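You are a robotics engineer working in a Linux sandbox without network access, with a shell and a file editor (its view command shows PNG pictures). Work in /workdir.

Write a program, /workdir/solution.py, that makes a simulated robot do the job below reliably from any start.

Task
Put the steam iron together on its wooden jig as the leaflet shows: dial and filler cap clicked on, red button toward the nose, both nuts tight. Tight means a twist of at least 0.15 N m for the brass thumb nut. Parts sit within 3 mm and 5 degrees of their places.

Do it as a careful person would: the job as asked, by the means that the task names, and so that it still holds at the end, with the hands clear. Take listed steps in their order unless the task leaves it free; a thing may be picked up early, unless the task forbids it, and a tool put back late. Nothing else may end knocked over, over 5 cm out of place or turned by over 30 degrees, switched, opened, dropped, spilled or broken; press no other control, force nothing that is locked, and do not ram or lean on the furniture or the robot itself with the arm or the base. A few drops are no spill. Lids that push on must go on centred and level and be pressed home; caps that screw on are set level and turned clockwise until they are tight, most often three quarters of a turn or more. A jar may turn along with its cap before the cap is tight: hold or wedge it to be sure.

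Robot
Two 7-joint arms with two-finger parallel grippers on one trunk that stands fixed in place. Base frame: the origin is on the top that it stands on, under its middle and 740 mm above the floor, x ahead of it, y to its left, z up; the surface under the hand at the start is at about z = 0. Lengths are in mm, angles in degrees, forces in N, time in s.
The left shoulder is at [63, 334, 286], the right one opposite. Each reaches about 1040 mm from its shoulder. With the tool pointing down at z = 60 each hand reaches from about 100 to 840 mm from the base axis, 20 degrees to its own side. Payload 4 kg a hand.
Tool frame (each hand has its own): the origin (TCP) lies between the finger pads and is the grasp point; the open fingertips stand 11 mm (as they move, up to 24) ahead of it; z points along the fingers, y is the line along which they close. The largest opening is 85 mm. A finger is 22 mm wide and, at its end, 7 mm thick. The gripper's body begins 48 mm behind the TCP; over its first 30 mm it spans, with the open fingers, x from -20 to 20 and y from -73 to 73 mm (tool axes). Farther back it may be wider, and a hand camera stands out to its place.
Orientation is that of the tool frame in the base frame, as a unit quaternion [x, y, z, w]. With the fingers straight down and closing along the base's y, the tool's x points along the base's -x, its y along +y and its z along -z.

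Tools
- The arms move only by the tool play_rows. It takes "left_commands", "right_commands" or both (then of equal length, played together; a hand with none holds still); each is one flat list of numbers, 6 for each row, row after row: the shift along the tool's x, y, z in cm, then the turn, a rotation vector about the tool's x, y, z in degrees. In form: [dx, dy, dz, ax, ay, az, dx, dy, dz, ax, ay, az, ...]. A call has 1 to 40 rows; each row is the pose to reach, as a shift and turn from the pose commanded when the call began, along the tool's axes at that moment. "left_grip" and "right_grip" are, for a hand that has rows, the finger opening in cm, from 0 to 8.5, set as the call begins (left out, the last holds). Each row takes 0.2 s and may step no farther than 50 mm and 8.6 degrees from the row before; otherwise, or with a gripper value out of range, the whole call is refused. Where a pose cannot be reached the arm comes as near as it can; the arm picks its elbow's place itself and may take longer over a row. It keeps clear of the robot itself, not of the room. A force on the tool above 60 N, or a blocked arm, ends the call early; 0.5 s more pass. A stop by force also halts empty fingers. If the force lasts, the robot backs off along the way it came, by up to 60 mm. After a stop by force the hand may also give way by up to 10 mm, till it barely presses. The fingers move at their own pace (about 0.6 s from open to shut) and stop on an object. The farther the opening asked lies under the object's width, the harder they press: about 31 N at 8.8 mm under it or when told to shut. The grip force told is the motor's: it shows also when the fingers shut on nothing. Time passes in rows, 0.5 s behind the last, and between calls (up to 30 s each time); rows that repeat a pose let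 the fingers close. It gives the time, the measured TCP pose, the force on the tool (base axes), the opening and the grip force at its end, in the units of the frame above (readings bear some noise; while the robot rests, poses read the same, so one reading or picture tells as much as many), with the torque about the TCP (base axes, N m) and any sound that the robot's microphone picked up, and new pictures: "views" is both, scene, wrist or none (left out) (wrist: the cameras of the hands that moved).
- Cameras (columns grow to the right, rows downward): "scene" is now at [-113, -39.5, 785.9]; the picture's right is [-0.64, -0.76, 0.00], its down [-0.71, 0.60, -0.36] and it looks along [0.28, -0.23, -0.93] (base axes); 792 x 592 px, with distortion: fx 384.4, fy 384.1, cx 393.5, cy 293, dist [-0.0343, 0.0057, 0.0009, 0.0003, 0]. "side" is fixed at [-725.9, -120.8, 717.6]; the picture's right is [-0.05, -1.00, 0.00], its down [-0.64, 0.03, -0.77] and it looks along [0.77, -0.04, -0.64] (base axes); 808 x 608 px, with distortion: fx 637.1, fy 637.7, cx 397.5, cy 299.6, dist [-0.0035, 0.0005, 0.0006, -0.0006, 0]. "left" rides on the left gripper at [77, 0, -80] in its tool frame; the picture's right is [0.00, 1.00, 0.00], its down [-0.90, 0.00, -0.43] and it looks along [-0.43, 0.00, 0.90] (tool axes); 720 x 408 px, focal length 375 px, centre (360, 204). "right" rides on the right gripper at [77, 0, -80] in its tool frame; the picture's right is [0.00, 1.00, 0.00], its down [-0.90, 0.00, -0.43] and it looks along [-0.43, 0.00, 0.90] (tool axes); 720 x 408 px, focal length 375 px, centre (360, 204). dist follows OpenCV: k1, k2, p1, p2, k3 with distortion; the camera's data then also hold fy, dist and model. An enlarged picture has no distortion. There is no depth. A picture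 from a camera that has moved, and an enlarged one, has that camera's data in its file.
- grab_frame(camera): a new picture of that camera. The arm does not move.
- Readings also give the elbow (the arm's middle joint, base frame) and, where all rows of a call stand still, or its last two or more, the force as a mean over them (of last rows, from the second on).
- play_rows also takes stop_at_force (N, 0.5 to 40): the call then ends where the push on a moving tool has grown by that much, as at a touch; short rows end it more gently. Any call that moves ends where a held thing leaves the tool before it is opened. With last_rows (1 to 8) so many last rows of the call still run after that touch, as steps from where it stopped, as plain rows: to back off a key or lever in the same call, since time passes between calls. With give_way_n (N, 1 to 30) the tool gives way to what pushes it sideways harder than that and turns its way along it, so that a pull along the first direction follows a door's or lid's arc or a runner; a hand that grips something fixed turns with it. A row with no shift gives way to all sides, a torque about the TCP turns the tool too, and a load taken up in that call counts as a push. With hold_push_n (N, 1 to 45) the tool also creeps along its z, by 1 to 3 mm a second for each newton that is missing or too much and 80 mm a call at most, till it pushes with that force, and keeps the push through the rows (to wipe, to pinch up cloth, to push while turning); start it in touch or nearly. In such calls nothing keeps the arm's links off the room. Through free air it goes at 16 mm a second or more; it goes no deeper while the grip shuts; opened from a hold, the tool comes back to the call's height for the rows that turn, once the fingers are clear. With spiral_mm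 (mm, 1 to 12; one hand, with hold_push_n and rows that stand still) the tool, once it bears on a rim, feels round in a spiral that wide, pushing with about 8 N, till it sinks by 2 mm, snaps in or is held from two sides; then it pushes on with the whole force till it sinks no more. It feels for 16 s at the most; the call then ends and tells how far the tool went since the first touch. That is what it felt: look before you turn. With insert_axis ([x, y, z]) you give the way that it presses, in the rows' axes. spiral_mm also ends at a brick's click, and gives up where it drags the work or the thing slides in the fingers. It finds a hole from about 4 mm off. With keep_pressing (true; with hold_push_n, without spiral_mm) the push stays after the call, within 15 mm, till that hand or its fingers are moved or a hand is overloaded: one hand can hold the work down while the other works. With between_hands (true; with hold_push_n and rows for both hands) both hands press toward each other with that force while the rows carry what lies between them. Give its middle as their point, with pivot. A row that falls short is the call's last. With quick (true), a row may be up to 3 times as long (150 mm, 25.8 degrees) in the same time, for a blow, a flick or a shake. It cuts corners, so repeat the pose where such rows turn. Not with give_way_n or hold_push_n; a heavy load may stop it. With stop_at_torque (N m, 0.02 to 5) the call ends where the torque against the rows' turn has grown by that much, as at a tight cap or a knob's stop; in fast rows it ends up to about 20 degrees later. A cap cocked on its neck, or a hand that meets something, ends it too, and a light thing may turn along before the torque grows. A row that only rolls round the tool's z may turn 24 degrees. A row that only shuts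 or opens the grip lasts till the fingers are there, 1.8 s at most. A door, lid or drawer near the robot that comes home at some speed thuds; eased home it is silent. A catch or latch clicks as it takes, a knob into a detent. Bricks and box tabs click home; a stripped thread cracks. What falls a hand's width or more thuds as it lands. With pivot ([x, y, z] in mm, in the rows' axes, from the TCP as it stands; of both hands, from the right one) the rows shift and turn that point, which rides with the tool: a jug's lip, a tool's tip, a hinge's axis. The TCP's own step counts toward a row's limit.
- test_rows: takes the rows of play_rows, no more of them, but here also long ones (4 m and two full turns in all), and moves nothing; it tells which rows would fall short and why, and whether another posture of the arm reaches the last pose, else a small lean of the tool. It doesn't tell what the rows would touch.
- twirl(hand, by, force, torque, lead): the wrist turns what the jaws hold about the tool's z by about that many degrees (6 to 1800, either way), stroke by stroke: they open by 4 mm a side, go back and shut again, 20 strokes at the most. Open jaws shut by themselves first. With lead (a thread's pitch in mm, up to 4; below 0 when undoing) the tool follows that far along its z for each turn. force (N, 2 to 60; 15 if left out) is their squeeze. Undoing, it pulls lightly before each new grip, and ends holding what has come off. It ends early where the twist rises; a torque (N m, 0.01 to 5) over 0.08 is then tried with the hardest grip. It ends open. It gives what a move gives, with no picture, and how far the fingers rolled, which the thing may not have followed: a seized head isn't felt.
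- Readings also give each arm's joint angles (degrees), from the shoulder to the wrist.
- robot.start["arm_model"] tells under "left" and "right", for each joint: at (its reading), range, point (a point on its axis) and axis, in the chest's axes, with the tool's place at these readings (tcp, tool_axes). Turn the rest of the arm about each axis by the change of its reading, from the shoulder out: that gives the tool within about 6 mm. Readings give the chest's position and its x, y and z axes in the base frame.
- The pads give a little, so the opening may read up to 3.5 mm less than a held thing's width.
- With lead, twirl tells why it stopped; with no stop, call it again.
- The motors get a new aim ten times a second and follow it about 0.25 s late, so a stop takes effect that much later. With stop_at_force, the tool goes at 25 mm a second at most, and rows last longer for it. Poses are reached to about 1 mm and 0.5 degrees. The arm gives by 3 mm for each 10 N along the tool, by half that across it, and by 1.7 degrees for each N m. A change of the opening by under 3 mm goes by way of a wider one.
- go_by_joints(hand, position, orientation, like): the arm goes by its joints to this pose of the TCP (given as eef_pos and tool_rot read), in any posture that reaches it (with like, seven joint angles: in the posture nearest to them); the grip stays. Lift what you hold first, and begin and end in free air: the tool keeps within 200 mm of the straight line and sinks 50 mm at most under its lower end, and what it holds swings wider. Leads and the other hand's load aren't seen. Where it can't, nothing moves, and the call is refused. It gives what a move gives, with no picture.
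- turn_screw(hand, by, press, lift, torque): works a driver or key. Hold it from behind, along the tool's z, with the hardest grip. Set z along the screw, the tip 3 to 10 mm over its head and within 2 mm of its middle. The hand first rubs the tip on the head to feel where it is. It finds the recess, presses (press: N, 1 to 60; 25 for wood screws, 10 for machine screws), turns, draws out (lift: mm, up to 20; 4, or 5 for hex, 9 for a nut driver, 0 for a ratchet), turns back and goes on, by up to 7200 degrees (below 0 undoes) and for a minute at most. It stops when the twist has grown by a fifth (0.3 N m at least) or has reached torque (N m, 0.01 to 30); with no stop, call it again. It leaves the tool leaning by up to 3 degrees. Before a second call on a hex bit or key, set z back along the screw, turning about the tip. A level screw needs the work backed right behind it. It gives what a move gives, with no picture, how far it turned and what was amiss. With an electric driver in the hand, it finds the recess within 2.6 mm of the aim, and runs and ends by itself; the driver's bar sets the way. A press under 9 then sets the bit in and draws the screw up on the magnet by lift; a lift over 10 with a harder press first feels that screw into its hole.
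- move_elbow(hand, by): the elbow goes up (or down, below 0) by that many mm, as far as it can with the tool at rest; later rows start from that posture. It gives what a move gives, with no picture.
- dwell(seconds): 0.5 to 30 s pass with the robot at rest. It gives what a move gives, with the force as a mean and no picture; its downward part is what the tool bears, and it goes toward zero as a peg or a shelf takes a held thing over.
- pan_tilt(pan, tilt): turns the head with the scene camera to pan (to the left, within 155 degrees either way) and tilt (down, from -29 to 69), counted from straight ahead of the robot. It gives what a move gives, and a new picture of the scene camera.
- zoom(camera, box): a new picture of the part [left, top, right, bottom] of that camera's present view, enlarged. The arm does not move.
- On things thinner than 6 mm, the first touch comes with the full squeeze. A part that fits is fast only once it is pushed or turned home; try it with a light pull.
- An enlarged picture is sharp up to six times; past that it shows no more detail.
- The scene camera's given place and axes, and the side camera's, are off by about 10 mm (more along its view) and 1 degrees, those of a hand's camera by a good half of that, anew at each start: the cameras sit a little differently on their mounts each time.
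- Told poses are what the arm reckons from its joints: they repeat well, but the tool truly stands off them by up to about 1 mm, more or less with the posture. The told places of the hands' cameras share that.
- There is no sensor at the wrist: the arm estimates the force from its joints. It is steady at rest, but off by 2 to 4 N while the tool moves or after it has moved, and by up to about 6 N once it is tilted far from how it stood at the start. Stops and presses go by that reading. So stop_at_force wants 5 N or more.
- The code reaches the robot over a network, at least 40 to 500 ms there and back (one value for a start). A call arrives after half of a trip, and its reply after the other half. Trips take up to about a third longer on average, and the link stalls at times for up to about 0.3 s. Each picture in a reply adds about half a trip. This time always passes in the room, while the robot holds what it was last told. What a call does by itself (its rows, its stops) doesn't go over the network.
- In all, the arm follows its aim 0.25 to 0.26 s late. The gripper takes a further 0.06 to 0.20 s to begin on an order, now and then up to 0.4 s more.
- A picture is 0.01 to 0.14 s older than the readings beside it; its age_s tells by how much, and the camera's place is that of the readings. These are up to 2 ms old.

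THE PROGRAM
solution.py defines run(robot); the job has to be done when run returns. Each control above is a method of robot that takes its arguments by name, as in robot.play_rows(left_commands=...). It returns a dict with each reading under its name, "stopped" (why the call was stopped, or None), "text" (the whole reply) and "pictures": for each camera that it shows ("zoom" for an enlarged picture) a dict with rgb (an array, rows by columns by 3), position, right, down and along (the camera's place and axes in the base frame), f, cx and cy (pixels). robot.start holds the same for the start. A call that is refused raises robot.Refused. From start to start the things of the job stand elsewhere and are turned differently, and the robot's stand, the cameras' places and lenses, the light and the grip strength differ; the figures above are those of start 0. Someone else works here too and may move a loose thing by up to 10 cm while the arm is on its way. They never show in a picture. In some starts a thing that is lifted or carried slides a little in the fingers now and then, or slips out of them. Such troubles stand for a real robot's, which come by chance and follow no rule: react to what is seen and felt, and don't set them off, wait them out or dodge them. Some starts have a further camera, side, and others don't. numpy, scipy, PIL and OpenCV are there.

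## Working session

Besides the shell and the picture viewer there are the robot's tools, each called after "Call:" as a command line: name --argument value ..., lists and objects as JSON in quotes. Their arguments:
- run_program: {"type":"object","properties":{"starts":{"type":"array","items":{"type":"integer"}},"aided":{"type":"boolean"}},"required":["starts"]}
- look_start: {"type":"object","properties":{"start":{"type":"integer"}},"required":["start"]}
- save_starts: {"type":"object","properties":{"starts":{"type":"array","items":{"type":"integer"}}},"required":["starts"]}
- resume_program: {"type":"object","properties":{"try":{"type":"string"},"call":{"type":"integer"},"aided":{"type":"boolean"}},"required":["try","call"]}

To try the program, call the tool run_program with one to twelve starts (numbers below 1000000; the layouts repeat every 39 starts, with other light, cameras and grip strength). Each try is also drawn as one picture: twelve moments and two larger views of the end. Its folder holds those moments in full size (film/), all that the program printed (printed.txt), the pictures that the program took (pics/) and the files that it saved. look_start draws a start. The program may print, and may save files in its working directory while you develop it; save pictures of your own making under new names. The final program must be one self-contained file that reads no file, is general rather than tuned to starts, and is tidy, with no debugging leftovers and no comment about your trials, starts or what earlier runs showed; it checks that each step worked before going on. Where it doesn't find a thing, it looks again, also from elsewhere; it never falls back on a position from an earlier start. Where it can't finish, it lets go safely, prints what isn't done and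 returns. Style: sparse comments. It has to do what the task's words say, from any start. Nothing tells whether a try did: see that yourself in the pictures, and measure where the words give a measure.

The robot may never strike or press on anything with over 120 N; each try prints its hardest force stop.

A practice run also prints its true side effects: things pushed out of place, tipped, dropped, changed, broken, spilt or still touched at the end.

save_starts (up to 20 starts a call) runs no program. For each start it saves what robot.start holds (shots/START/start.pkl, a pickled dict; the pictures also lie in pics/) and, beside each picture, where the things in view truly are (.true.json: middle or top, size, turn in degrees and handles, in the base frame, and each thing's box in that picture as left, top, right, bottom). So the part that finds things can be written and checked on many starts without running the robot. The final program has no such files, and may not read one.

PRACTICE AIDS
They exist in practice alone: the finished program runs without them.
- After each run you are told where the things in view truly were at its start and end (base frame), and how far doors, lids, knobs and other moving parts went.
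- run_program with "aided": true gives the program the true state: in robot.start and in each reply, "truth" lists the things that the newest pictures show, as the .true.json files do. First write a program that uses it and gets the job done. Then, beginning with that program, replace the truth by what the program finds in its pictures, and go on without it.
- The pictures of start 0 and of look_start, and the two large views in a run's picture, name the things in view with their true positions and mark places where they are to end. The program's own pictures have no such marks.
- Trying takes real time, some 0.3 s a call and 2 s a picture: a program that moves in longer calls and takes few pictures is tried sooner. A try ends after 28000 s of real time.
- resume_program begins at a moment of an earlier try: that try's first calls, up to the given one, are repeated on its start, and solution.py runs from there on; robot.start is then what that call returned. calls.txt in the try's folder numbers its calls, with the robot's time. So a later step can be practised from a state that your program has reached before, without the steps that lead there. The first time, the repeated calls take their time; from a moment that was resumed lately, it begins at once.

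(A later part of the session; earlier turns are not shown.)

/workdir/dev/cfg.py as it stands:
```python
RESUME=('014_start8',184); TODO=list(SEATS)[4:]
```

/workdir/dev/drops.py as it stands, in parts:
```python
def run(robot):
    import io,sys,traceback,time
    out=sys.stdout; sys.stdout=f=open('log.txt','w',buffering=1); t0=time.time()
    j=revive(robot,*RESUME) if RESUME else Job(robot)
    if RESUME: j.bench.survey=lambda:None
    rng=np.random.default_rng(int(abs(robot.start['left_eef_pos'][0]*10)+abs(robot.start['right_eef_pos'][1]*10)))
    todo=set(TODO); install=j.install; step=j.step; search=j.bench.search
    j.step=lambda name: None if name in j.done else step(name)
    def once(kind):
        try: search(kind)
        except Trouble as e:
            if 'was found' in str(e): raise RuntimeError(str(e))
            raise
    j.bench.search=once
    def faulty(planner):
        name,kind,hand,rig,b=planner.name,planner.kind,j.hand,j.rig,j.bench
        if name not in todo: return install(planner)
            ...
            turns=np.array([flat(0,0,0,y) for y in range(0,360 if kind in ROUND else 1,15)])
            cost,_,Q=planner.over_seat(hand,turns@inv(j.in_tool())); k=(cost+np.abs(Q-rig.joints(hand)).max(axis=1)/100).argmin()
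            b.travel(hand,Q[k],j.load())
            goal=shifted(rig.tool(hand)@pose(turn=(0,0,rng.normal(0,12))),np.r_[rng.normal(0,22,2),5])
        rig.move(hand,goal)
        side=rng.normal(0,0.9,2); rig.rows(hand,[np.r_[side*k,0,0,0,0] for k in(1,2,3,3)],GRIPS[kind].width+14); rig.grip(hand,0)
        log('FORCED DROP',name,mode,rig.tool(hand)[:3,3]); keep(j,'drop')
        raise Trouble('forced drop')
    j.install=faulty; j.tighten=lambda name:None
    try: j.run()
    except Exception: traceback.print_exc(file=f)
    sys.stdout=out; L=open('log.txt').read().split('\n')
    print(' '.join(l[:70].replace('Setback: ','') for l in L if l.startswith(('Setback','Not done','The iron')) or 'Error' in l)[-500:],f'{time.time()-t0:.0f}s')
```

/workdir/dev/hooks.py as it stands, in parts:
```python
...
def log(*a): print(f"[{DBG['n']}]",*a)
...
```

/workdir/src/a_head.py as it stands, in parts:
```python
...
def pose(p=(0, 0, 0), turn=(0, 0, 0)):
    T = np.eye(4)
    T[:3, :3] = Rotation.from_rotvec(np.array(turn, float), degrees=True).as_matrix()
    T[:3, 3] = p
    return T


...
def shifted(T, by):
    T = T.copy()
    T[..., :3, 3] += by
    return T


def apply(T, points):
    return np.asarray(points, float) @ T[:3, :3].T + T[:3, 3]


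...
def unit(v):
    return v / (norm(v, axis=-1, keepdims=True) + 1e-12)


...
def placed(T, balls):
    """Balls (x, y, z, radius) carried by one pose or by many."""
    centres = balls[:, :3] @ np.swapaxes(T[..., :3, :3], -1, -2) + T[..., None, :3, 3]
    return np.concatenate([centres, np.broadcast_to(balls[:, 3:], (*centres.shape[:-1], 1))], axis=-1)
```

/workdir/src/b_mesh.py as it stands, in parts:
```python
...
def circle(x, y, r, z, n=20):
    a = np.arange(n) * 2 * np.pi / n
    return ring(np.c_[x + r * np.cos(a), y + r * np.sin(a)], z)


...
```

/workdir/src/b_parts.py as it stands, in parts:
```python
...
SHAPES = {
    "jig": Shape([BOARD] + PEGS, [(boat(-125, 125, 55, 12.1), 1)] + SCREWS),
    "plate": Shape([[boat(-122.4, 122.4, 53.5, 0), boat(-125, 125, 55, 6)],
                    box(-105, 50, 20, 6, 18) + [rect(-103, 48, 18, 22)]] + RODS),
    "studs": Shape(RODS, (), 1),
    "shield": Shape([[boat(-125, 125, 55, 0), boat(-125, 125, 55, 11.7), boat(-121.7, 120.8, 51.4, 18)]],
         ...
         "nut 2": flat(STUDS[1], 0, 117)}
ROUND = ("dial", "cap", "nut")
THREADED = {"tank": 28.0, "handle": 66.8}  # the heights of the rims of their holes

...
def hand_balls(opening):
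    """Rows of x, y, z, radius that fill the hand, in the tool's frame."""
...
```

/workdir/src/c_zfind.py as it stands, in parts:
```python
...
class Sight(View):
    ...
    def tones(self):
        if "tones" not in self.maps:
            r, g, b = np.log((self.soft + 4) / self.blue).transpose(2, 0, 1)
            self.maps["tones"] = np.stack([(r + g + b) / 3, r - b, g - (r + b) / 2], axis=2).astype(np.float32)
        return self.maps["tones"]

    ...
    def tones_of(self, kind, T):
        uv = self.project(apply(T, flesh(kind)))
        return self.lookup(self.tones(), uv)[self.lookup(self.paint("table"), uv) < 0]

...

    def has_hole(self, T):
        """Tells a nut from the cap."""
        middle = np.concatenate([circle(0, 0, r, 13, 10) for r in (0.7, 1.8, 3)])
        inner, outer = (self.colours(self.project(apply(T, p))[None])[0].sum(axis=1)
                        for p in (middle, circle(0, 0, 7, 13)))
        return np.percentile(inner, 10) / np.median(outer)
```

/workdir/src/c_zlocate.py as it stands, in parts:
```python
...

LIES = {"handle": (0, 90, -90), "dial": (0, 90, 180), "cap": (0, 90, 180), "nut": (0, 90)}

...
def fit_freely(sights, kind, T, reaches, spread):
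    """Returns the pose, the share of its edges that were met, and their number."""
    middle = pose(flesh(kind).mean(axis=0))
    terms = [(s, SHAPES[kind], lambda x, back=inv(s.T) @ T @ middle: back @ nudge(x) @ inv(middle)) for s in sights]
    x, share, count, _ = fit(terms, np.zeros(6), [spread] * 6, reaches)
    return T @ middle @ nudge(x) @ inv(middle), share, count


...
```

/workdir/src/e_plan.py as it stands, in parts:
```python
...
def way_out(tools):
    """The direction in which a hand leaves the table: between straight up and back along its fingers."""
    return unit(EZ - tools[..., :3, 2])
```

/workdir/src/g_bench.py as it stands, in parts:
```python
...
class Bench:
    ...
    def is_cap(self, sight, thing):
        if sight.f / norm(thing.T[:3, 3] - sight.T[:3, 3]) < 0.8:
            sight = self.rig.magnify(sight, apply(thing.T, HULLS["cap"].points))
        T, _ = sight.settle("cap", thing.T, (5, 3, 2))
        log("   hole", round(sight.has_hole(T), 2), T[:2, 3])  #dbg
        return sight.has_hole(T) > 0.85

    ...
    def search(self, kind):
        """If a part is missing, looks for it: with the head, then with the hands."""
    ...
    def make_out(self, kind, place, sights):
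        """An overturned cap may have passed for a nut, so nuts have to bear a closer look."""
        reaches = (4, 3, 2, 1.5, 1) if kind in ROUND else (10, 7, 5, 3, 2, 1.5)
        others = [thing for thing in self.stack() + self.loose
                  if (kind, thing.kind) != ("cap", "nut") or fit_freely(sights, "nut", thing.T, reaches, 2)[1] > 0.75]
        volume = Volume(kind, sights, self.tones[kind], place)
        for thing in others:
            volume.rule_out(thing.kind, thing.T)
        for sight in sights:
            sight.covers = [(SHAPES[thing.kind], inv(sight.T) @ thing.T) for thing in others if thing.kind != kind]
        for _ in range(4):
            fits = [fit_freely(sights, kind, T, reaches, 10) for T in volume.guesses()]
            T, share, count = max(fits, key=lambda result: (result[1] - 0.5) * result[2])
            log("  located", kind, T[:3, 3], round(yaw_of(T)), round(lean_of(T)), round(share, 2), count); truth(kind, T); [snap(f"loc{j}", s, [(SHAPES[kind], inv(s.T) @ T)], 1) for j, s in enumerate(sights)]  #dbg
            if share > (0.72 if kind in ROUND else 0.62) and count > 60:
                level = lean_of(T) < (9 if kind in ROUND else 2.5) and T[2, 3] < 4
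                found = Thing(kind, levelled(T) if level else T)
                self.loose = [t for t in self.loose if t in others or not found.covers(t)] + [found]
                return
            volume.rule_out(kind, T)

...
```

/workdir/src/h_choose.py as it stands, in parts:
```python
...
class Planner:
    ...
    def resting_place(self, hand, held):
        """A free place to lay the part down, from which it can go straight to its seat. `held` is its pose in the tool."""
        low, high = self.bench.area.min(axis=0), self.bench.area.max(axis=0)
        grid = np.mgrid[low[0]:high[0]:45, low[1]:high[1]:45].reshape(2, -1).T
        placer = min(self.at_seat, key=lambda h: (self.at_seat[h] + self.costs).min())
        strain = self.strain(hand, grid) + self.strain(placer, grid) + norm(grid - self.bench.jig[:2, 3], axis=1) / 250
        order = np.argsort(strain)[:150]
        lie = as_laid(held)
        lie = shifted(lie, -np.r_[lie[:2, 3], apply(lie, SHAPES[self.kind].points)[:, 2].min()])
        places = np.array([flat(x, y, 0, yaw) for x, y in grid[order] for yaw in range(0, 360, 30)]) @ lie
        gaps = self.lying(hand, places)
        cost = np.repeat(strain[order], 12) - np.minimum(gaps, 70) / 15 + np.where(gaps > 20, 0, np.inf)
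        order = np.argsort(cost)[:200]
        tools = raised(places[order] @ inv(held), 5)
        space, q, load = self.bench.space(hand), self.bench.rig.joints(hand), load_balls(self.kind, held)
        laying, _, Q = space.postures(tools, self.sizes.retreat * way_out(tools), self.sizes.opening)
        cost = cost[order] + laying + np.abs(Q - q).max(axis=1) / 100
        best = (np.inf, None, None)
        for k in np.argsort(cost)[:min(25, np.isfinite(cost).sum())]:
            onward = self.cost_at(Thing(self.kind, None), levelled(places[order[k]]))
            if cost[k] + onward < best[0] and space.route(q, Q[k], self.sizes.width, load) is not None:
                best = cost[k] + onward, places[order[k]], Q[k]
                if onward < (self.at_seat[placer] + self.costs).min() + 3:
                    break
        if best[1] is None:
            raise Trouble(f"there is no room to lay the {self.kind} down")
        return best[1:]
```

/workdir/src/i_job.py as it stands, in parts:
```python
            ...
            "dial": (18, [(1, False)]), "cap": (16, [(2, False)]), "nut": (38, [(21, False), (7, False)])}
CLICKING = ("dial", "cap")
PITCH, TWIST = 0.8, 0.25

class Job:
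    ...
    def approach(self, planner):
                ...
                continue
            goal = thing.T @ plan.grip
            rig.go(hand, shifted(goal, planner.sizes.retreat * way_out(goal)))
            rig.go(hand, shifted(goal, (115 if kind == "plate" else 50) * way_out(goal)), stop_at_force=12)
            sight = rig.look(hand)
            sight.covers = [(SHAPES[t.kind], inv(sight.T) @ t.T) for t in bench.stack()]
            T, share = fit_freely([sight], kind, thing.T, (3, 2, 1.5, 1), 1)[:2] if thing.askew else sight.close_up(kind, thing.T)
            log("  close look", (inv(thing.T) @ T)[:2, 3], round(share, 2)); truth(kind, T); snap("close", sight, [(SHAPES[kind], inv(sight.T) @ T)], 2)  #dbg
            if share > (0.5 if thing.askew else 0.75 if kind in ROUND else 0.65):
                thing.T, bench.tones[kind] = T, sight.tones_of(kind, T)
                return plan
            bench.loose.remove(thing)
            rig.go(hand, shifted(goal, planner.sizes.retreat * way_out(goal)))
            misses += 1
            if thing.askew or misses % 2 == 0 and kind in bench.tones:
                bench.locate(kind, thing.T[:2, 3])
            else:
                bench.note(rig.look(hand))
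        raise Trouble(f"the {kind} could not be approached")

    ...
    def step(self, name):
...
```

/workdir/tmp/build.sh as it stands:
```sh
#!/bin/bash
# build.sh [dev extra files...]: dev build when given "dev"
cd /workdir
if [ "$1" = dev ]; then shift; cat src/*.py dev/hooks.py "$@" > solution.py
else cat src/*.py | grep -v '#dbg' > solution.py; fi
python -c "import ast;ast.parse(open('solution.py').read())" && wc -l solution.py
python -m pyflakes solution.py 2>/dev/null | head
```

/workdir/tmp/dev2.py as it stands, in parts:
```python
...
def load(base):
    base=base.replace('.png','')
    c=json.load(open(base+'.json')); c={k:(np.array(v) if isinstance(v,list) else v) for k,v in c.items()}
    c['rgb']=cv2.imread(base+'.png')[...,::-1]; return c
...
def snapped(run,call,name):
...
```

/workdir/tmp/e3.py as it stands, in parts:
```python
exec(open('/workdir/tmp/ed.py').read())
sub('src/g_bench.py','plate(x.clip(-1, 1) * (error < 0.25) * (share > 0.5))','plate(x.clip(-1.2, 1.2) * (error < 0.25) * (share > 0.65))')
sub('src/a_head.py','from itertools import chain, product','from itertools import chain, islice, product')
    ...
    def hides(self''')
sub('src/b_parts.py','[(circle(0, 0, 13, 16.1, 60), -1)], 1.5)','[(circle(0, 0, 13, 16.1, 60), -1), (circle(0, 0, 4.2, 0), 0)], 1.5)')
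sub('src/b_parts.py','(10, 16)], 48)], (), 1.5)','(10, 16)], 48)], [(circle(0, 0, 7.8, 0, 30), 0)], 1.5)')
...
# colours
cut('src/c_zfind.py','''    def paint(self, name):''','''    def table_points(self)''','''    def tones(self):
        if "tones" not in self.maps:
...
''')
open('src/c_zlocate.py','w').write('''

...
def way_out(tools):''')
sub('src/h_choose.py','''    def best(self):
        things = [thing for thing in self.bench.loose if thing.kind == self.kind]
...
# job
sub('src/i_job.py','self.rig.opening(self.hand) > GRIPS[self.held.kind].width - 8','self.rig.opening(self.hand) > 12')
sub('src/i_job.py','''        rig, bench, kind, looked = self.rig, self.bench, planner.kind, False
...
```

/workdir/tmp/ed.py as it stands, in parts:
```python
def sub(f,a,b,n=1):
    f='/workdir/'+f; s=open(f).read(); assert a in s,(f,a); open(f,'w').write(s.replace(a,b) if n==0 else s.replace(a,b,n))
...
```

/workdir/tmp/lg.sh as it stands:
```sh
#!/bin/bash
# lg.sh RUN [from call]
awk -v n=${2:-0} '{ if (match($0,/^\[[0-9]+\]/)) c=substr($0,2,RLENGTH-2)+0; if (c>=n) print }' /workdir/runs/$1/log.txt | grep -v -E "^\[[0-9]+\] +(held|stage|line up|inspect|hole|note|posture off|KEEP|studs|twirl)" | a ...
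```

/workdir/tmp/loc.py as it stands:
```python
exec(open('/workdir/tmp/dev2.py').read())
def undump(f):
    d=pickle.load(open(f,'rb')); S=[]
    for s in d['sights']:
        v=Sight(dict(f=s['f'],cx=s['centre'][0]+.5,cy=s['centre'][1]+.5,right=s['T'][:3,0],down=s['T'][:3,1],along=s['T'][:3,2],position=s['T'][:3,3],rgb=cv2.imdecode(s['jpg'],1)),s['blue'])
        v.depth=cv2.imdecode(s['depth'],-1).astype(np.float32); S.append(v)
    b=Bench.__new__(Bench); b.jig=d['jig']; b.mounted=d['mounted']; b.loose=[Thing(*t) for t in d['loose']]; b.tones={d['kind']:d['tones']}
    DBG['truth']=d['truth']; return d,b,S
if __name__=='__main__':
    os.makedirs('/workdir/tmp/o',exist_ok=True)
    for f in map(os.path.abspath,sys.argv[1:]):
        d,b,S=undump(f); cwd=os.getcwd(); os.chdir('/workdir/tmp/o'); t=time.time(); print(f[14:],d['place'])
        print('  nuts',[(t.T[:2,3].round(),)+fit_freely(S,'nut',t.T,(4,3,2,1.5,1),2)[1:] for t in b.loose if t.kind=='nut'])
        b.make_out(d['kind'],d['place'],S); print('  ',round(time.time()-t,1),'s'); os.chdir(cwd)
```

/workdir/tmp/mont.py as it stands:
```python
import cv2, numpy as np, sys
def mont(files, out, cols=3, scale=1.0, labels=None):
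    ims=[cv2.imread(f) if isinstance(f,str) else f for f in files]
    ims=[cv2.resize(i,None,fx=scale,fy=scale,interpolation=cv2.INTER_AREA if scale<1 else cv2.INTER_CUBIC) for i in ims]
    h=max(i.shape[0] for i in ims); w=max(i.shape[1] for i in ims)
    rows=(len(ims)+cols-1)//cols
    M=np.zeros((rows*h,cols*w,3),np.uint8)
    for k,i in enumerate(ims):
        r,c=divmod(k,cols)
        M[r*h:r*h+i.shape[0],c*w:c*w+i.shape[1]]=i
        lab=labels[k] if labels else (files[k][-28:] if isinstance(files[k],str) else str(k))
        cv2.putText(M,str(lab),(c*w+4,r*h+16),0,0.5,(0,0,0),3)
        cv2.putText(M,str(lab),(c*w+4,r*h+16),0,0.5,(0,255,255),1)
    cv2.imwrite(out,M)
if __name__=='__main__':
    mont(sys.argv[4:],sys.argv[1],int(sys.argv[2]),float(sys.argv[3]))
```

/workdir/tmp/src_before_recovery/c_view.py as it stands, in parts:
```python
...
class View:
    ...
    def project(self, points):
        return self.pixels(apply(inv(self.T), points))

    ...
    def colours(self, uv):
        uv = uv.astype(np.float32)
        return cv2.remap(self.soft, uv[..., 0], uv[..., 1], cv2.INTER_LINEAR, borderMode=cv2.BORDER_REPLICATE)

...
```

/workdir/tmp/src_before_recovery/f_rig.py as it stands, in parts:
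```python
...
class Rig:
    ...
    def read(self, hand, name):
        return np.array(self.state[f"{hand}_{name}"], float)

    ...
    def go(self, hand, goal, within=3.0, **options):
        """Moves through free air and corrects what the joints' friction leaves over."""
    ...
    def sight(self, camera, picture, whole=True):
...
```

```bash
cd /workdir; tmp/lg.sh 019_start8 215 150 | grep -v "FORCE;"
```

```text
[219] verify dial 0.92 [0.31 0.39 2.18] 0.9 0.41
      TRUE [310.0, 69.0] -97.0 0 [64.0, 80.0] est [309.38  67.06  67.12] -89.8 0.6
[219] plan cap seat right 0.6 [ 48.  47.  -0.  63.   0.  70. -88.] None
[223] plan cap seat right 0.3 [ 48.  47.  -0.  63.   0.  70. -88.] None
[226]   close look [0.17 0.01] 0.96
      TRUE [465.0, 118.0] -30.0 0 [0.0, 16.0] est [463.08 116.25   0.  ] 0.0 0.0
      TRUE [464.0, 117.0] -31.0 0 [0.0, 16.0] est [462.98 115.92   0.49] -0.0 0.1
      TRUE [464.0, 117.0] -31.0 0 [129.0, 145.0] est [462.97 115.52 130.25] -0.0 0.4
[240]  > play_rows {'right_grip': 3.8} t 409.3 [ 407.8 -204.   142.1] F [-0.5 -2.3 -0.2] w 38.1 0.1 | None |  / heard: thud
[241] FORCED DROP cap table [ 406.23 -205.44  142.59]
Setback: forced drop.
[250] plan cap seat right 1.0 [  28.   15.   -0.  121.    0.   44. -108.] None
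[262] plan cap seat right 1.0 [  28.   15.   -0.  120.    0.   44. -108.] None
[266] plan cap seat right 0.5 [  29.   15.   -0.  121.    0.   44. -109.] None
[269]   close look [-0.14  0.47] 0.99
      TRUE [348.0, -171.0] 41.0 180 [0.0, 16.0] est [ 346.06 -170.99    0.  ] 0.0 0.0
      TRUE [348.0, -171.0] 41.0 180 [0.0, 16.0] est [ 345.77 -170.77    0.12] 0.0 0.0
      TRUE [348.0, -171.0] 41.0 180 [130.0, 146.0] est [ 346.59 -171.76  131.84] 0.0 0.9
      TRUE [310.0, -31.0] 55.0 179 [79.0, 96.0] est [308.56 -32.91  81.01] 14.6 0.6
      TRUE [311.0, -32.0] 56.0 180 [79.0, 96.0] est [309.52 -32.43  81.18] 15.0 0.6
Setback: the cap does not go onto its seat.
[348] lay down [ 387.5  -201.67] -10
[356] plan cap seat right 0.4 [  21.   18.   -0.  117.    0.   46. -111.] None
[367] plan cap seat right 0.9 [ 20.  18.  -0. 116.   0.  46. -80.] None
[371] plan cap seat right 0.4 [ 21.  18.  -0. 117.   0.  46. -81.] None
[374]   close look [0.02 0.04] 0.96
      TRUE [389.0, -201.0] 30.0 180 [0.0, 16.0] est [ 387.44 -201.09    0.  ] 0.0 0.0
      TRUE [390.0, -201.0] 30.0 180 [0.0, 16.0] est [ 388.16 -201.15    0.58] 0.0 0.1
      TRUE [390.0, -201.0] 30.0 180 [129.0, 145.0] est [ 388.54 -202.08  130.86] -0.0 0.1
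      TRUE [310.0, -30.0] 15.0 180 [79.0, 95.0] est [308.87 -31.07  80.68] -14.8 0.8
      TRUE [310.0, -31.0] 16.0 179 [79.0, 96.0] est [308.95 -31.79  81.07] -14.6 0.9
Setback: the cap does not go onto its seat.
[459] lay down [ 387.5  -201.67] -30
[467] plan cap seat right 0.4 [  21.   18.   -0.  117.    0.   46. -111.] None
[470] plan cap seat right 0.5 [  21.   18.   -0.  117.    0.   46. -101.] None
[473]   close look [0.   0.27] 0.94
      TRUE [389.0, -200.0] 0.0 180 [0.0, 16.0] est [ 387.55 -200.08    0.  ] 0.0 0.0
      TRUE [389.0, -200.0] 0.0 180 [0.0, 16.0] est [ 387.82 -200.1     0.39] -0.0 0.0
      TRUE [389.0, -200.0] 0.0 180 [130.0, 146.0] est [ 388.35 -200.66  131.45] 0.0 0.6
      TRUE [311.0, -32.0] 15.0 179 [80.0, 96.0] est [309.67 -32.32  81.36] 15.5 1.1
      TRUE [311.0, -32.0] 15.0 179 [79.0, 95.0] est [310.31 -33.08  80.41] 15.6 0.8
Setback: the cap does not go onto its seat.
[556] lay down [ 387.5  -201.67] -10
[564] plan cap seat right 0.4 [  21.   18.   -0.  117.    0.   46. -111.] None
[576] plan cap seat right 0.9 [ 20.  18.  -0. 116.   0.  46. -80.] None
[580] plan cap seat right 0.4 [ 21.  18.  -0. 117.   0.  46. -81.] None
[583]   close look [-0.23  0.41] 0.96
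      TRUE [389.0, -201.0] -11.0 180 [0.0, 16.0] est [ 387.07 -200.86    0.  ] 0.0 0.0
      TRUE [390.0, -201.0] -11.0 180 [0.0, 16.0] est [ 387.91 -200.74    0.42] 0.0 0.1
      TRUE [389.0, -201.0] -11.0 180 [131.0, 147.0] est [ 387.61 -201.9   132.01] 0.1 0.2
      TRUE [311.0, -31.0] -25.0 180 [80.0, 96.0] est [309.49 -32.16  81.11] -14.4 0.4
Setback: the cap does not go onto its seat.
[667] lay down [ 387.5  -201.67] -30
Not done: cap, handle, nut 1, nut 2.
```

```bash
cd /workdir && cat > tmp/t14.py <<'E'
exec(open('/workdir/tmp/dev2.py').read())
ims=[]
for run,n in (('019_start8',269),('019_start8',374),('019_start8',473),('019_start8',226),('017_start8',298)):
    d=pickle.load(open(f'runs/{run}/d{n:03d}_close.pkl','rb')); T=d['items'][0][1]
    im=cv2.imread(f'runs/{run}/d{n:03d}_close.jpg'); uv=(2*(d['f']*T[:2,3]/T[2,3]+d['centre'])).astype(int)
    ims.append(cv2.resize(im[max(uv[1]-75,0):uv[1]+45,uv[0]-60:uv[0]+60],(280,280),interpolation=cv2.INTER_CUBIC))
cv2.imwrite('tmp/a.png',np.hstack(ims))
E
python tmp/t14.py; head -3 runs/019_start8/calls.txt; ls runs/019_start8/pics | head -3
```

```text
1 1.4 s pan_tilt
2 3.3 s pan_tilt
3 4.4 s go_by_joints
220_left.json
220_left.png
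227_right.json
```

View /workdir/tmp/a.png

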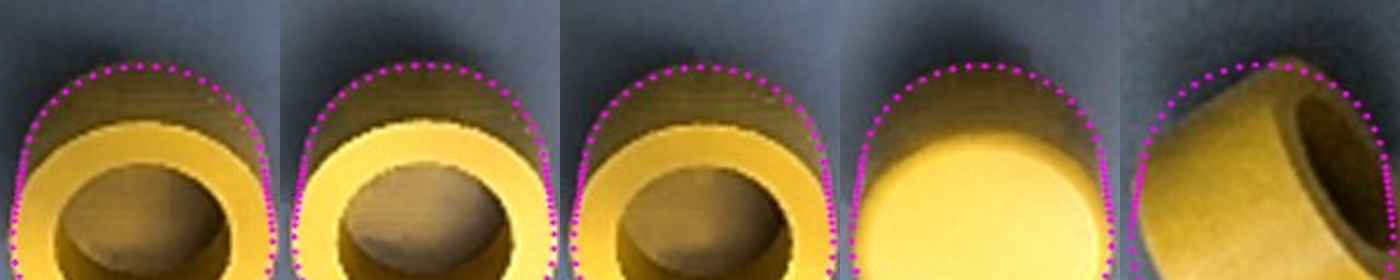

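```bash
cd /workdir && python - <<'E'
exec(open('tmp/ed.py').read())
s=open('src/c_zfind.py').read(); i=s.index('    def has_hole')
open('src/c_zfind.py','w').write(s[:i]+'''    def brightness(self, T, radii, z):
        points = np.concatenate([circle(0, 0, radius, z) for radius in radii])
        return self.colours(self.project(apply(T, points))[None])[0].sum(axis=1)

    def has_hole(self, T):
        """Tells a nut from the cap."""
        return np.percentile(self.brightness(T, (0.7, 1.8, 3), 13), 10) < 0.85 * np.median(self.brightness(T, [7], 13))

    def has_bore(self, T):
        """Tells the cap's underside from its top."""
        return np.median(self.brightness(T, (4, 6), 16)) < 0.8 * np.median(self.brightness(T, [10], 16))
''')
sub('src/g_bench.py','''        log("   hole", round(sight.has_hole(T), 2), T[:2, 3])  #dbg
        return sight.has_hole(T) > 0.85''','''        return not sight.has_hole(T)''')
sub('src/i_job.py','''            if share > (0.5 if thing.askew else 0.75 if kind in ROUND else 0.65):
                thing.T, bench.tones[kind] = T, sight.tones_of(kind, T)
                return plan
            bench.loose.remove(thing)
            rig.go(hand, shifted(goal, planner.sizes.retreat * way_out(goal)))
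            misses += 1
''','''            there = share > (0.5 if thing.askew else 0.75 if kind in ROUND else 0.65)
            if there and (thing.askew or kind != "cap" or not sight.has_bore(T)):
                thing.T = T
                bench.tones.setdefault(kind, sight.tones_of(kind, T))
                return plan
            rig.go(hand, shifted(goal, planner.sizes.retreat * way_out(goal)))
            if there:
                thing.T = T @ pose((0, 0, 16), (180, 0, 0))
                continue
            bench.loose.remove(thing)
            misses += 1
''')
sub('dev/drops.py',"    j.step=lambda name: None if name in j.done else step(name)\n","""    def mystep(name):
        if name in j.done: return
        if name in FLIP:
            FLIP.remove(name); t=next(t for t in j.bench.loose if t.kind=='nut'); t.T=t.T@pose((0,0,13),(180,0,0))
        step(name)
    j.step=mystep
""")
sub('dev/drops.py',"; j.tighten=lambda name:None","\n    if not FLIP: j.tighten=lambda name:None")
E
cat > tmp/t15.py <<'E'
exec(open('/workdir/tmp/dev2.py').read())
import re
for f in sorted(glob.glob('runs/01[45]_*/d*_close.pkl')):
    d=pickle.load(open(f,'rb'))
    if d['items'][0][0]!='cap': continue
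    s,it=snapped(f.split('/')[1],int(re.search(r'd(\d+)_',f).group(1)),'close'); T=s.T@it[0][1]
    print(round(np.median(s.brightness(T,(4,6),16))/np.median(s.brightness(T,[10],16)),2),end=' ')
for n in (269,374,473,583):
    d=pickle.load(open(f'runs/019_start8/d{n}_close.pkl','rb')); im=cv2.imread(f'runs/019_start8/d{n}_close.jpg').astype(float).sum(2); T=d['items'][0][1]
    g=lambda r:[im[int(v),int(u)] for rr in r for u,v in (lambda P:2*(d['f']*P[:,:2]/P[:,2:]+d['centre'])+1)(apply(T,circle(0,0,rr,16)))]
    print('over',np.median(g((4,6)))/np.median(g([10])))
E
python tmp/t15.py;  echo "RESUME=('014_start8',184); TODO=['cap','handle','nut 2']; FLIP=['nut 1']" > dev/cfg.py && tmp/build.sh dev dev/cfg.py dev/drops.py
```

```text
1.03 0.94 1.02 1.02 1.02 1.08 0.95 1.03 0.89 0.87 1.01 0.99 0.98 0.9 1.01 over 0.3290386521308226
over 0.2862098872506505
over 0.35106382978723405
over 0.3065068493150685
2077 solution.py
```

```bash
cd /workdir && sed -i 's/< 0.8 \* np.median(self.brightness(T, \[10\], 16))/< 0.65 * np.median(self.brightness(T, [10], 16))/' src/c_zfind.py && tmp/build.sh dev dev/cfg.py dev/drops.py
```

```text
2077 solution.py
```

Call:
resume_program --try "014_start8" --call 184 --aided true

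```text
start 8: the program ran to its end; ended at 1275 s after 459 calls; force stops 0; side effects: none; picture: runs/020_start8/film.png
truly, at the start (base frame, mm): sole plate middle [231.0, 454.0, 67.0], turned 106.0 degrees; cream heat shield middle [452.0, -334.0, 9.0], turned -23.0 degrees; green water tank middle [495.0, 455.0, 19.0], turned 84.0 degrees; grey handle middle [129.0, -127.0, 33.0], turned -107.0 degrees; black heat dial middle [193.0, 177.0, 8.0], turned -67.0 degrees; yellow filler cap middle [465.0, 118.0, 8.0], turned -30.0 degrees; brass thumb nut middle [480.0, -87.0, 7.0], turned 52.0 degrees; brass thumb nut middle [477.0, -29.0, 7.0], turned -93.0 degrees; leaflet middle [644.0, 15.0, 133.0], turned -84.0 degrees
truly, at the end (base frame, mm): sole plate middle [310.0, 40.0, 79.0], turned -90.0 degrees; cream heat shield middle [311.0, 41.0, 27.0], turned -90.0 degrees; green water tank middle [311.0, 41.0, 55.0], turned -90.0 degrees; grey handle middle [179.0, 39.0, 33.0], turned -77.0 degrees; black heat dial middle [311.0, 68.0, 72.0], turned -96.0 degrees; yellow filler cap middle [311.0, -32.0, 72.0], turned 67.0 degrees; brass thumb nut middle [480.0, -87.0, 7.0], turned 52.0 degrees; brass thumb nut middle [477.0, -29.0, 7.0], turned -93.0 degrees; leaflet middle [644.0, 15.0, 133.0], turned -84.0 degrees
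forced drop. there is no room to lay the cap down. forced drop.     if 'was found' in str(e): raise RuntimeError(str(e)) RuntimeError: no handle was found 927s
```

```bash
cd /workdir; cat > tmp/lg.sh <<'E'
#!/bin/bash
# lg.sh RUN [from call] [width]
awk -v n=${2:-0} '{ if (match($0,/^\[[0-9]+\]/)) c=substr($0,2,RLENGTH-2)+0; if (c>=n) print }' /workdir/runs/$1/log.txt | awk '/TRUE/{ if(p ~ /located|verify|close look/) {sub(/^ +/," "); sub(/ est .*/,""); printf "%s", $0}; p=""; next} {p=$0} /^\[[0-9]+\] +(held|stage|line up|inspect|hole|note|posture off|KEEP|studs|twirl)/{next} /FORCE;/ && !/heard/{next} {sub(/\[ *-?[0-9]+\. .*\] None/,""); if(/heard/){h=$0; sub(/.*heard/,"heard",h); $0=$1" "h}; printf "\n%s", $0}' | cut -c1-${3:-170}
E
tmp/lg.sh 020_start8 215
```

```text
[216] heard: snap / row 11: FORCE; 
[219] verify dial 0.91 [0.39 0.28 1.97] 1.12 0.25 TRUE [311.0, 69.0] -96.0 0 [64.0, 80.0]
[219] plan cap seat right 0.6 
[223] plan cap seat right 0.4 
[226]   close look [-0.13  0.29] 1.0 TRUE [465.0, 118.0] -30.0 0 [0.0, 16.0]
[240] heard: thud
[241] FORCED DROP cap table [ 405.88 -204.32  142.28]
Setback: forced drop.
[250] plan cap seat left 1.1 
[256] plan cap seat left 0.4 
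[259]   close look [-0.13  0.16] 0.6 TRUE [281.0, -194.0] -71.0 97 [-3.0, 27.0]
[261] plan cap seat left 0.3 
[264]   close look [ 0.44 -3.02] 0.56 TRUE [281.0, -194.0] -71.0 97 [-3.0, 27.0]
[280]   located cap [ 283.89 -188.78   11.08] -36 81 0.84 302 TRUE [281.0, -194.0] -71.0 97 [-3.0, 27.0]
[280] plan cap rescue left 9.9 
[288] plan cap rescue left 9.2 
[291]   close look [-0.55  0.46] 0.99 TRUE [281.0, -194.0] -71.0 97 [-3.0, 27.0]
[298] lay down [ 297.5  -201.67] -59
[307] plan cap seat left 0.8 
[311] plan cap seat left 0.3 
[314]   close look [0.3  0.43] 0.97 TRUE [298.0, -202.0] -146.0 180 [0.0, 16.0]
[315] plan cap rescue right 27.2 
[322] plan cap rescue right 26.3 
[325]   close look [-0.63  1.05] 1.0 TRUE [298.0, -202.0] -146.0 180 [0.0, 16.0]
[332] lay down [ 432.5  -201.67] 12
[332] hop refused right [28.7 42.4 -0.4 89.1  0.7 97.   0.5] [-15.25  53.15   1.9   82.   -35.94  92.18 151.75] [ 56.5 -10.   -2.5  90.   -0.6  99.9  95.3]
[343] plan cap rescue right 8.9 
[348] plan cap rescue right 8.2 
[351]   close look [-2.73 -0.35] 0.75 TRUE [426.0, -192.0] -11.0 97 [-3.0, 27.0]
Setback: there is no room to lay the cap down.
[373] plan cap seat right 0.9 
[378] plan cap seat right 0.4 
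[381]   close look [-1.81  1.4 ] 0.46 TRUE [427.0, -189.0] -11.0 97 [-3.0, 27.0]
[383] plan cap seat right 0.4 
[386]   close look [-1.54  1.7 ] 0.51 TRUE [427.0, -189.0] -11.0 97 [-3.0, 27.0]
[399]   located cap [ 429.88 -196.91   12.95] -153 96 0.91 378 TRUE [427.0, -189.0] -11.0 97 [-3.0, 27.0]
[399] plan cap rescue right 10.8 
[404] plan cap rescue right 9.7 
[407]   close look [-0.18 -0.17] 1.0 TRUE [427.0, -189.0] -11.0 97 [-3.0, 27.0]
[414] lay down [ 432.5  -201.67] -149
[424] plan cap seat right 0.8 
[427] plan cap seat right 0.4 
[430]   close look [0.01 0.08] 1.0 TRUE [433.0, -202.0] 111.0 0 [0.0, 16.0]
[452] heard: snap / row 13: FORCE; 
[455] verify cap 1.0 [ 1.12  0.38 -2.28] 0.16 0.15 TRUE [310.0, -32.0] 66.0 0 [64.0, 80.0]
[455] plan handle seat left 1.1 
[461] plan handle seat left 0.3 
[464]   close look [ 0.1  -0.07] 0.98 TRUE [129.0, -127.0] -107.0 0 [0.0, 66.0]
[477] FORCED DROP handle jig [323.94  59.83 262.54]
Setback: forced drop.
[495]   located handle [597.02 101.98  34.65] 98 114 0.46 596 TRUE [179.0, 39.0] -77.0 180 [0.0, 66.0]
[495]   located handle [614.47  99.45 140.84] 3 88 0.36 422 TRUE [179.0, 39.0] -77.0 180 [0.0, 66.0]
[495]   located handle [599.57 138.08  52.74] -171 99 0.32 521 TRUE [179.0, 39.0] -77.0 180 [0.0, 66.0]
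[495]   located handle [127.29  31.57   4.49] -78 78 0.39 1755 TRUE [179.0, 39.0] -77.0 180 [0.0, 66.0]
[507]   located handle [541.43 130.05  34.31] -87 119 0.4 286 TRUE [179.0, 39.0] -77.0 180 [0.0, 66.0]
[507]   located handle [584.91 158.79  75.7 ] 13 110 0.4 323 TRUE [179.0, 39.0] -77.0 180 [0.0, 66.0]
[507]   located handle [581.08 151.96  98.54] -162 110 0.34 232 TRUE [179.0, 39.0] -77.0 180 [0.0, 66.0]
[507]   located handle [259.26  69.35  51.2 ] 89 5 0.29 899 TRUE [179.0, 39.0] -77.0 180 [0.0, 66.0]
[522]   located handle [498.48  46.28  23.77] 99 86 0.32 398 TRUE [179.0, 39.0] -77.0 180 [0.0, 66.0]
[522]   located handle [230.07  17.27  27.68] 40 10 0.25 397 TRUE [179.0, 39.0] -77.0 180 [0.0, 66.0]
[522]   located handle [ 216.09 -126.73   16.24] -98 88 0.06 1482 TRUE [179.0, 39.0] -77.0 180 [0.0, 66.0]
[522]   located handle [262.11  52.94  64.78] -105 9 0.31 351 TRUE [179.0, 39.0] -77.0 180 [0.0, 66.0]
[535]   located handle [875.78 -27.62  25.78] 179 87 0.1 305 TRUE [179.0, 39.0] -77.0 180 [0.0, 66.0]
[535]   located handle [868.29  -7.62  48.54] 173 89 0.13 319 TRUE [179.0, 39.0] -77.0 180 [0.0, 66.0]
[535]   located handle [877.57 -91.72  26.95] -5 94 0.14 330 TRUE [179.0, 39.0] -77.0 180 [0.0, 66.0]
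[535]   located handle [861.89 -84.56  44.46] -2 23 0.14 299 TRUE [179.0, 39.0] -77.0 180 [0.0, 66.0]
[550]   located handle [-188.23  -54.21   25.66] -1 90 0.27 1130 TRUE [179.0, 39.0] -77.0 180 [0.0, 66.0]
[550]   located handle [-256.63  -79.45   11.15] 178 11 0.22 780 TRUE [179.0, 39.0] -77.0 180 [0.0, 66.0]
[550]   located handle [-194.86  -23.58    8.45] -180 14 0.32 742 TRUE [179.0, 39.0] -77.0 180 [0.0, 66.0]
[550]   located handle [-180.92 -128.05   77.84] 180 103 0.29 1009 TRUE [179.0, 39.0] -77.0 180 [0.0, 66.0]
[565]   located handle [546.94 133.36  -3.08] 96 6 0.26 752 TRUE [179.0, 39.0] -77.0 180 [0.0, 66.0]
[565]   located handle [805.33 254.25  -4.84] 89 8 0.21 842 TRUE [179.0, 39.0] -77.0 180 [0.0, 66.0]
[565]   located handle [871.94  52.31  35.48] -175 100 0.18 337 TRUE [179.0, 39.0] -77.0 180 [0.0, 66.0]
[565]   located handle [713.98 265.44  25.55] -156 0 0.25 1116 TRUE [179.0, 39.0] -77.0 180 [0.0, 66.0]
[579]   located handle [ 698.49 -191.15   10.4 ] -176 13 0.19 830 TRUE [179.0, 39.0] -77.0 180 [0.0, 66.0]
[579]   located handle [ 808.1  -299.54   -0.72] 89 22 0.23 849 TRUE [179.0, 39.0] -77.0 180 [0.0, 66.0]
[579]   located handle [ 663.   -160.42  115.38] -25 123 0.23 894 TRUE [179.0, 39.0] -77.0 180 [0.0, 66.0]
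[579]   located handle [734.44  51.33  32.23] 92 83 0.38 285 TRUE [179.0, 39.0] -77.0 180 [0.0, 66.0]
[595]   located handle [-175.61 -296.09   34.95] 3 9 0.15 1269 TRUE [179.0, 39.0] -77.0 180 [0.0, 66.0]
[595]   located handle [-131.46 -198.8    26.24] 90 108 0.24 1977 TRUE [179.0, 39.0] -77.0 180 [0.0, 66.0]
[595]   located handle [-163.88 -311.98   89.72] 10 101 0.1 1166 TRUE [179.0, 39.0] -77.0 180 [0.0, 66.0]
[595]   located handle [-165.8  -313.1    54.98] -5 14 0.07 1174 TRUE [179.0, 39.0] -77.0 180 [0.0, 66.0]
[595] peer [137.5  498.33   8.  ] 53
[600] peer [ 137.5  -501.67    8.  ] 34
[606] peer [187.5   23.33   8.  ] 115
[610] peer [  62.5  -401.67    8.  ] 26
[615] peer [-12.5  -51.67   8.  ] 55
[621] peer [ 87.5  373.33   8.  ] 19
[628] peer [ 237.5  -551.67    8.  ] 43
[632] peer [  87.5  -376.67    8.  ] 19
[635] peer [487.5  -51.67   8.  ] 106
[638] peer [562.5  298.33   8.  ] 69
Traceback (most recent call last):
  File "solution.py", line 2048, in once
    try: search(kind)
         ~~~~~~^^^^^^
  File "solution.py", line 1280, in search
    raise Trouble(f"no {kind} was found")
<run_path>.Trouble: no handle was found

During handling of the above exception, another exception occurred:

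Traceback (most recent call last):
  File "solution.py", line 2074, in run
    try: j.run()
         ~~~~~^^
  File "solution.py", line 1969, in run
    self.persist(self.step, name)
    ~~~~~~~~~~~~^^^^^^^^^^^^^^^^^
  File "solution.py", line 1959, in persist
    return action(*arguments)
  File "solution.py", line 2045, in mystep
    step(name)
    ~~~~^^^^^^
  File "solution.py", line 1928, in step
    self.mount(name)
    ~~~~~~~~~~^^^^^^
  File "solution.py", line 1852, in mount
    bench.search(planner.kind)
    ~~~~~~~~~~~~^^^^^^^^^^^^^^
  File "solution.py", line 2050, in once
    if 'was found' in str(e): raise RuntimeError(str(e))
                              ^^^^^^^^^^^^^^^^^^^^^^^^^^
RuntimeError: no handle was found
```

```bash
cd /workdir; awk '/^\[351\]/,/^\[373\]/' runs/020_start8/log.txt | cut -c1-200; ls runs/020_start8/k*.pkl | tr '\n' ' '; python - <<'E'
exec(open('tmp/ed.py').read())
sub('src/c_zlocate.py','"handle": (0, 90, -90)','"handle": (0, 90, -90, 180)')
sub('src/g_bench.py','''            T, share, count = max(fits, key=lambda result: (result[1] - 0.5) * result[2])
''','''            fits += [fit_freely(sights, kind, T @ OVERTURN, reaches, 10) for T, _, _ in fits if kind in CLICKING]
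            T, share, count = max(fits, key=lambda result: (result[1] - 0.5) * result[2])
''')
sub('src/i_job.py','CLICKING = ("dial", "cap")\n','')
sub('src/i_job.py','T @ pose((0, 0, 16), (180, 0, 0))','T @ OVERTURN')
sub('src/b_parts.py','ROUND = ("dial", "cap", "nut")\n','ROUND, CLICKING = ("dial", "cap", "nut"), ("dial", "cap")\nOVERTURN = pose((0, 0, 16), (180, 0, 0))\n')
E
python tmp/loc.py runs/020_start8/L0{280,399,495,522}*.pkl | grep -v -E "TRUE|nuts"
```

```text
[351]   close look [-2.73 -0.35] 0.75
      TRUE [426.0, -192.0] -11.0 97 [-3.0, 27.0] est [ 430.06 -200.78    9.88] 11.6 79.1
[358]   held cap 0.95 58 [ 3.13 -1.26  7.73] [-1.24 -2.19 -0.03] tries 0
      TRUE [427.0, -190.0] 16.0 92 [159.0, 188.0] est [ 427.45 -194.44  174.66] 15.0 81.5
Setback: there is no room to lay the cap down.
[361]  > play_rows {'stop_at_force': 7} t 649.6 [ 424.7 -185.5   26.5] F [ 0.9 -2.   0. ] w 24.0 19.4 | row 5: FORCE;  |  / row 5: FORCE; 
[362]  > play_rows {'stop_at_force': 7} t 650.7 [ 424.6 -185.5   26.5] F [-0.2 -2.1  0.5] w 24.0 19.8 | row 2: FORCE;  |  / row 2: FORCE; 
[364] KEEP step cap
[369] note scene ca(426,-188|0.64) ha(126,-128,-107|0.70) le(640,16,-83|0.74) nu(477,-89|0.70) nu(475,-31|0.70) 
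[373] note scene ca(428,-192|0.66) ha(127,-130,-107|0.69) le(643,12,-84|0.76) nu(478,-88|0.71) nu(476,-32|0.69) 
runs/020_start8/k184.pkl runs/020_start8/k205.pkl runs/020_start8/k219.pkl runs/020_start8/k241.pkl runs/020_start8/k243.pkl runs/020_start8/k364.pkl runs/020_start8/k441.pkl runs/020_start8/k455.pkl runs/020_start8/k477.pkl runs/020_start8/k479.pkl 020_start8/L0280_cap.pkl [ 279.97 -192.3 ]
[0]   located cap [ 283.86 -188.75   11.09] 144 81 0.84 301
   3.7 s
020_start8/L0399_cap.pkl [ 426.45 -192.01]
[0]   located cap [ 429.9  -196.9    12.96] -153 96 0.91 380
   3.9 s
020_start8/L0495_handle.pkl [322.58  52.39]
[0]   located handle [178.72  36.7   66.25] -77 180 0.73 1617
   6.4 s
020_start8/L0522_handle.pkl [ 322.58 -227.61]
[0]   located handle [646.12   2.84  21.63] -135 91 0.53 57
[0]   located handle [571.95  83.39   4.5 ] 51 93 0.36 199
[0]   located handle [251.27  64.25  61.82] 77 8 0.44 288
[0]   located handle [585.28  33.1   13.01] -47 6 0.27 101
   24.7 s
```

```bash
cd /workdir && python - <<'E'
exec(open('tmp/ed.py').read())
s=open('src/c_zfind.py').read(); i=s.index('    def has_bore')
open('src/c_zfind.py','w').write(s[:i]+'''    def shows_other_end(self, T):
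        """Whether the cap, thought to lie at T, is the other way round: its underside has a dark bore."""
        facing = T[:3, 2] @ unit(self.T[:3, 3] - T[:3, 3])
        inner, rim = (np.median(self.brightness(T if facing > 0 else T @ OVERTURN, radii, 16)) for radii in ((4, 6), [10]))
        return abs(facing) > 0.35 and (inner < 0.65 * rim) == (facing > 0)
''')
sub('src/i_job.py','if there and (thing.askew or kind != "cap" or not sight.has_bore(T)):','if there and not (kind == "cap" and sight.shows_other_end(T)):')
sub('src/g_bench.py','''            fits += [fit_freely(sights, kind, T @ OVERTURN, reaches, 10) for T, _, _ in fits if kind in CLICKING]
''','')
sub('src/h_choose.py','''        lie = shifted(lie, -np.r_[lie[:2, 3], apply(lie, SHAPES[self.kind].points)[:, 2].min()])
''','''        balls = placed(lie @ inv(held), hand_balls(self.sizes.opening))
        lowest = min(apply(lie, SHAPES[self.kind].points)[:, 2].min(), (balls[:, 2] - balls[:, 3]).min() + 3)
        lie = shifted(lie, -np.r_[lie[:2, 3], lowest])
''')
E
cat > tmp/t15.py <<'E'
exec(open('/workdir/tmp/dev2.py').read())
ims=[]
for run,n in [('020_start8',n) for n in (226,291,314,325,351,407,430)]:
    d=pickle.load(open(f'runs/{run}/d{n}_close.pkl','rb')); img=cv2.imread(f'runs/{run}/d{n}_close.jpg'); im=img.astype(float).sum(2); T=d['items'][0][1]
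    facing=T[:3,2]@unit(-T[:3,3]); E=T if facing>0 else T@OVERTURN
    g=lambda r:[im[int(v),int(u)] for rr in r for u,v in (lambda P:2*(d['f']*P[:,:2]/P[:,2:]+d['centre'])+1)(apply(E,circle(0,0,rr,16)))]
    print(n,round(facing,2),round(np.median(g((4,6)))/np.median(g([10])),2))
    c=apply(T,(0,0,8)); uv=(2*(d['f']*c[:2]/c[2]+d['centre'])).astype(int); ims.append(cv2.resize(img[uv[1]-75:uv[1]+75,uv[0]-75:uv[0]+75],(200,200)))
cv2.imwrite('tmp/a.png',np.hstack(ims))
E
python tmp/t15.py
```

```text
226 0.9 1.0
291 0.83 0.43
314 0.9 0.51
325 -0.32 0.21
351 0.87 0.92
407 0.81 0.97
430 0.9 0.98
```

View /workdir/tmp/a.png

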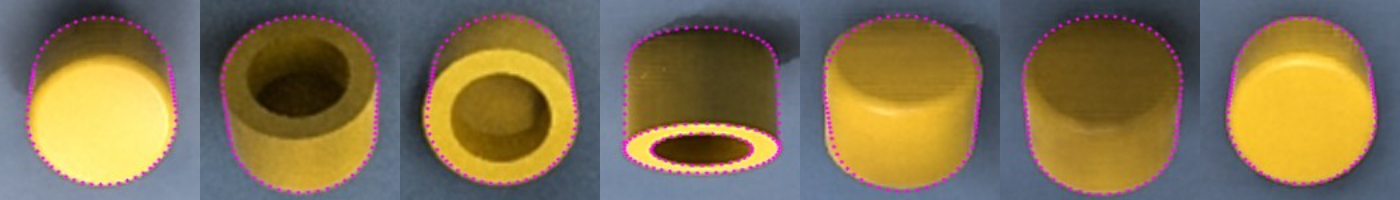

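```bash
cd /workdir && sed -i 's/(inner < 0.65 \* rim)/(inner < 0.72 * rim)/' src/c_zfind.py; grep "KEEP step" runs/014_start8/log.txt | tr '\n' ' '; n=$(grep "KEEP step handle" runs/014_start8/log.txt | head -1 | tr -dc 0-9); echo "RESUME=('014_start8',$n); TODO=['handle','nut 2']; FLIP=['nut 1']" > dev/cfg.py && tmp/build.sh dev dev/cfg.py dev/drops.py; cat dev/cfg.py
```

```text
[54] KEEP step plate [103] KEEP step shield [138] KEEP step tank [184] KEEP step dial [216] KEEP step cap [245] KEEP step handle [301] KEEP step nut 1 [355] KEEP step nut 2 2081 solution.py
RESUME=('014_start8',245); TODO=['handle','nut 2']; FLIP=['nut 1']
```

Call:
resume_program --try "014_start8" --call 245 --aided true

```text
start 8: the program ran to its end; ended at 4302 s after 1743 calls; force stops 0; side effects: none; picture: runs/021_start8/film.png
truly, at the start (base frame, mm): sole plate middle [231.0, 454.0, 67.0], turned 106.0 degrees; cream heat shield middle [452.0, -334.0, 9.0], turned -23.0 degrees; green water tank middle [495.0, 455.0, 19.0], turned 84.0 degrees; grey handle middle [129.0, -127.0, 33.0], turned -107.0 degrees; black heat dial middle [193.0, 177.0, 8.0], turned -67.0 degrees; yellow filler cap middle [465.0, 118.0, 8.0], turned -30.0 degrees; brass thumb nut middle [480.0, -87.0, 7.0], turned 52.0 degrees; brass thumb nut middle [477.0, -29.0, 7.0], turned -93.0 degrees; leaflet middle [644.0, 15.0, 133.0], turned -84.0 degrees
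truly, at the end (base frame, mm): sole plate middle [310.0, 40.0, 79.0], turned -90.0 degrees; cream heat shield middle [310.0, 41.0, 27.0], turned -90.0 degrees; green water tank middle [311.0, 42.0, 55.0], turned -90.0 degrees; grey handle middle [397.0, -209.0, 18.0], turned 34.0 degrees; black heat dial middle [311.0, 69.0, 72.0], turned -97.0 degrees; yellow filler cap middle [310.0, -31.0, 72.0], turned -61.0 degrees; brass thumb nut middle [480.0, -87.0, 7.0], turned 52.0 degrees; brass thumb nut middle [477.0, -29.0, 7.0], turned -93.0 degrees
forced drop. the handle could not be brought within reach. the handle could not be brought within reach. the handle could not be brought within reach. the handle could not be brought within reach. Not done: handle, nut 1, nut 2. 3107s
```

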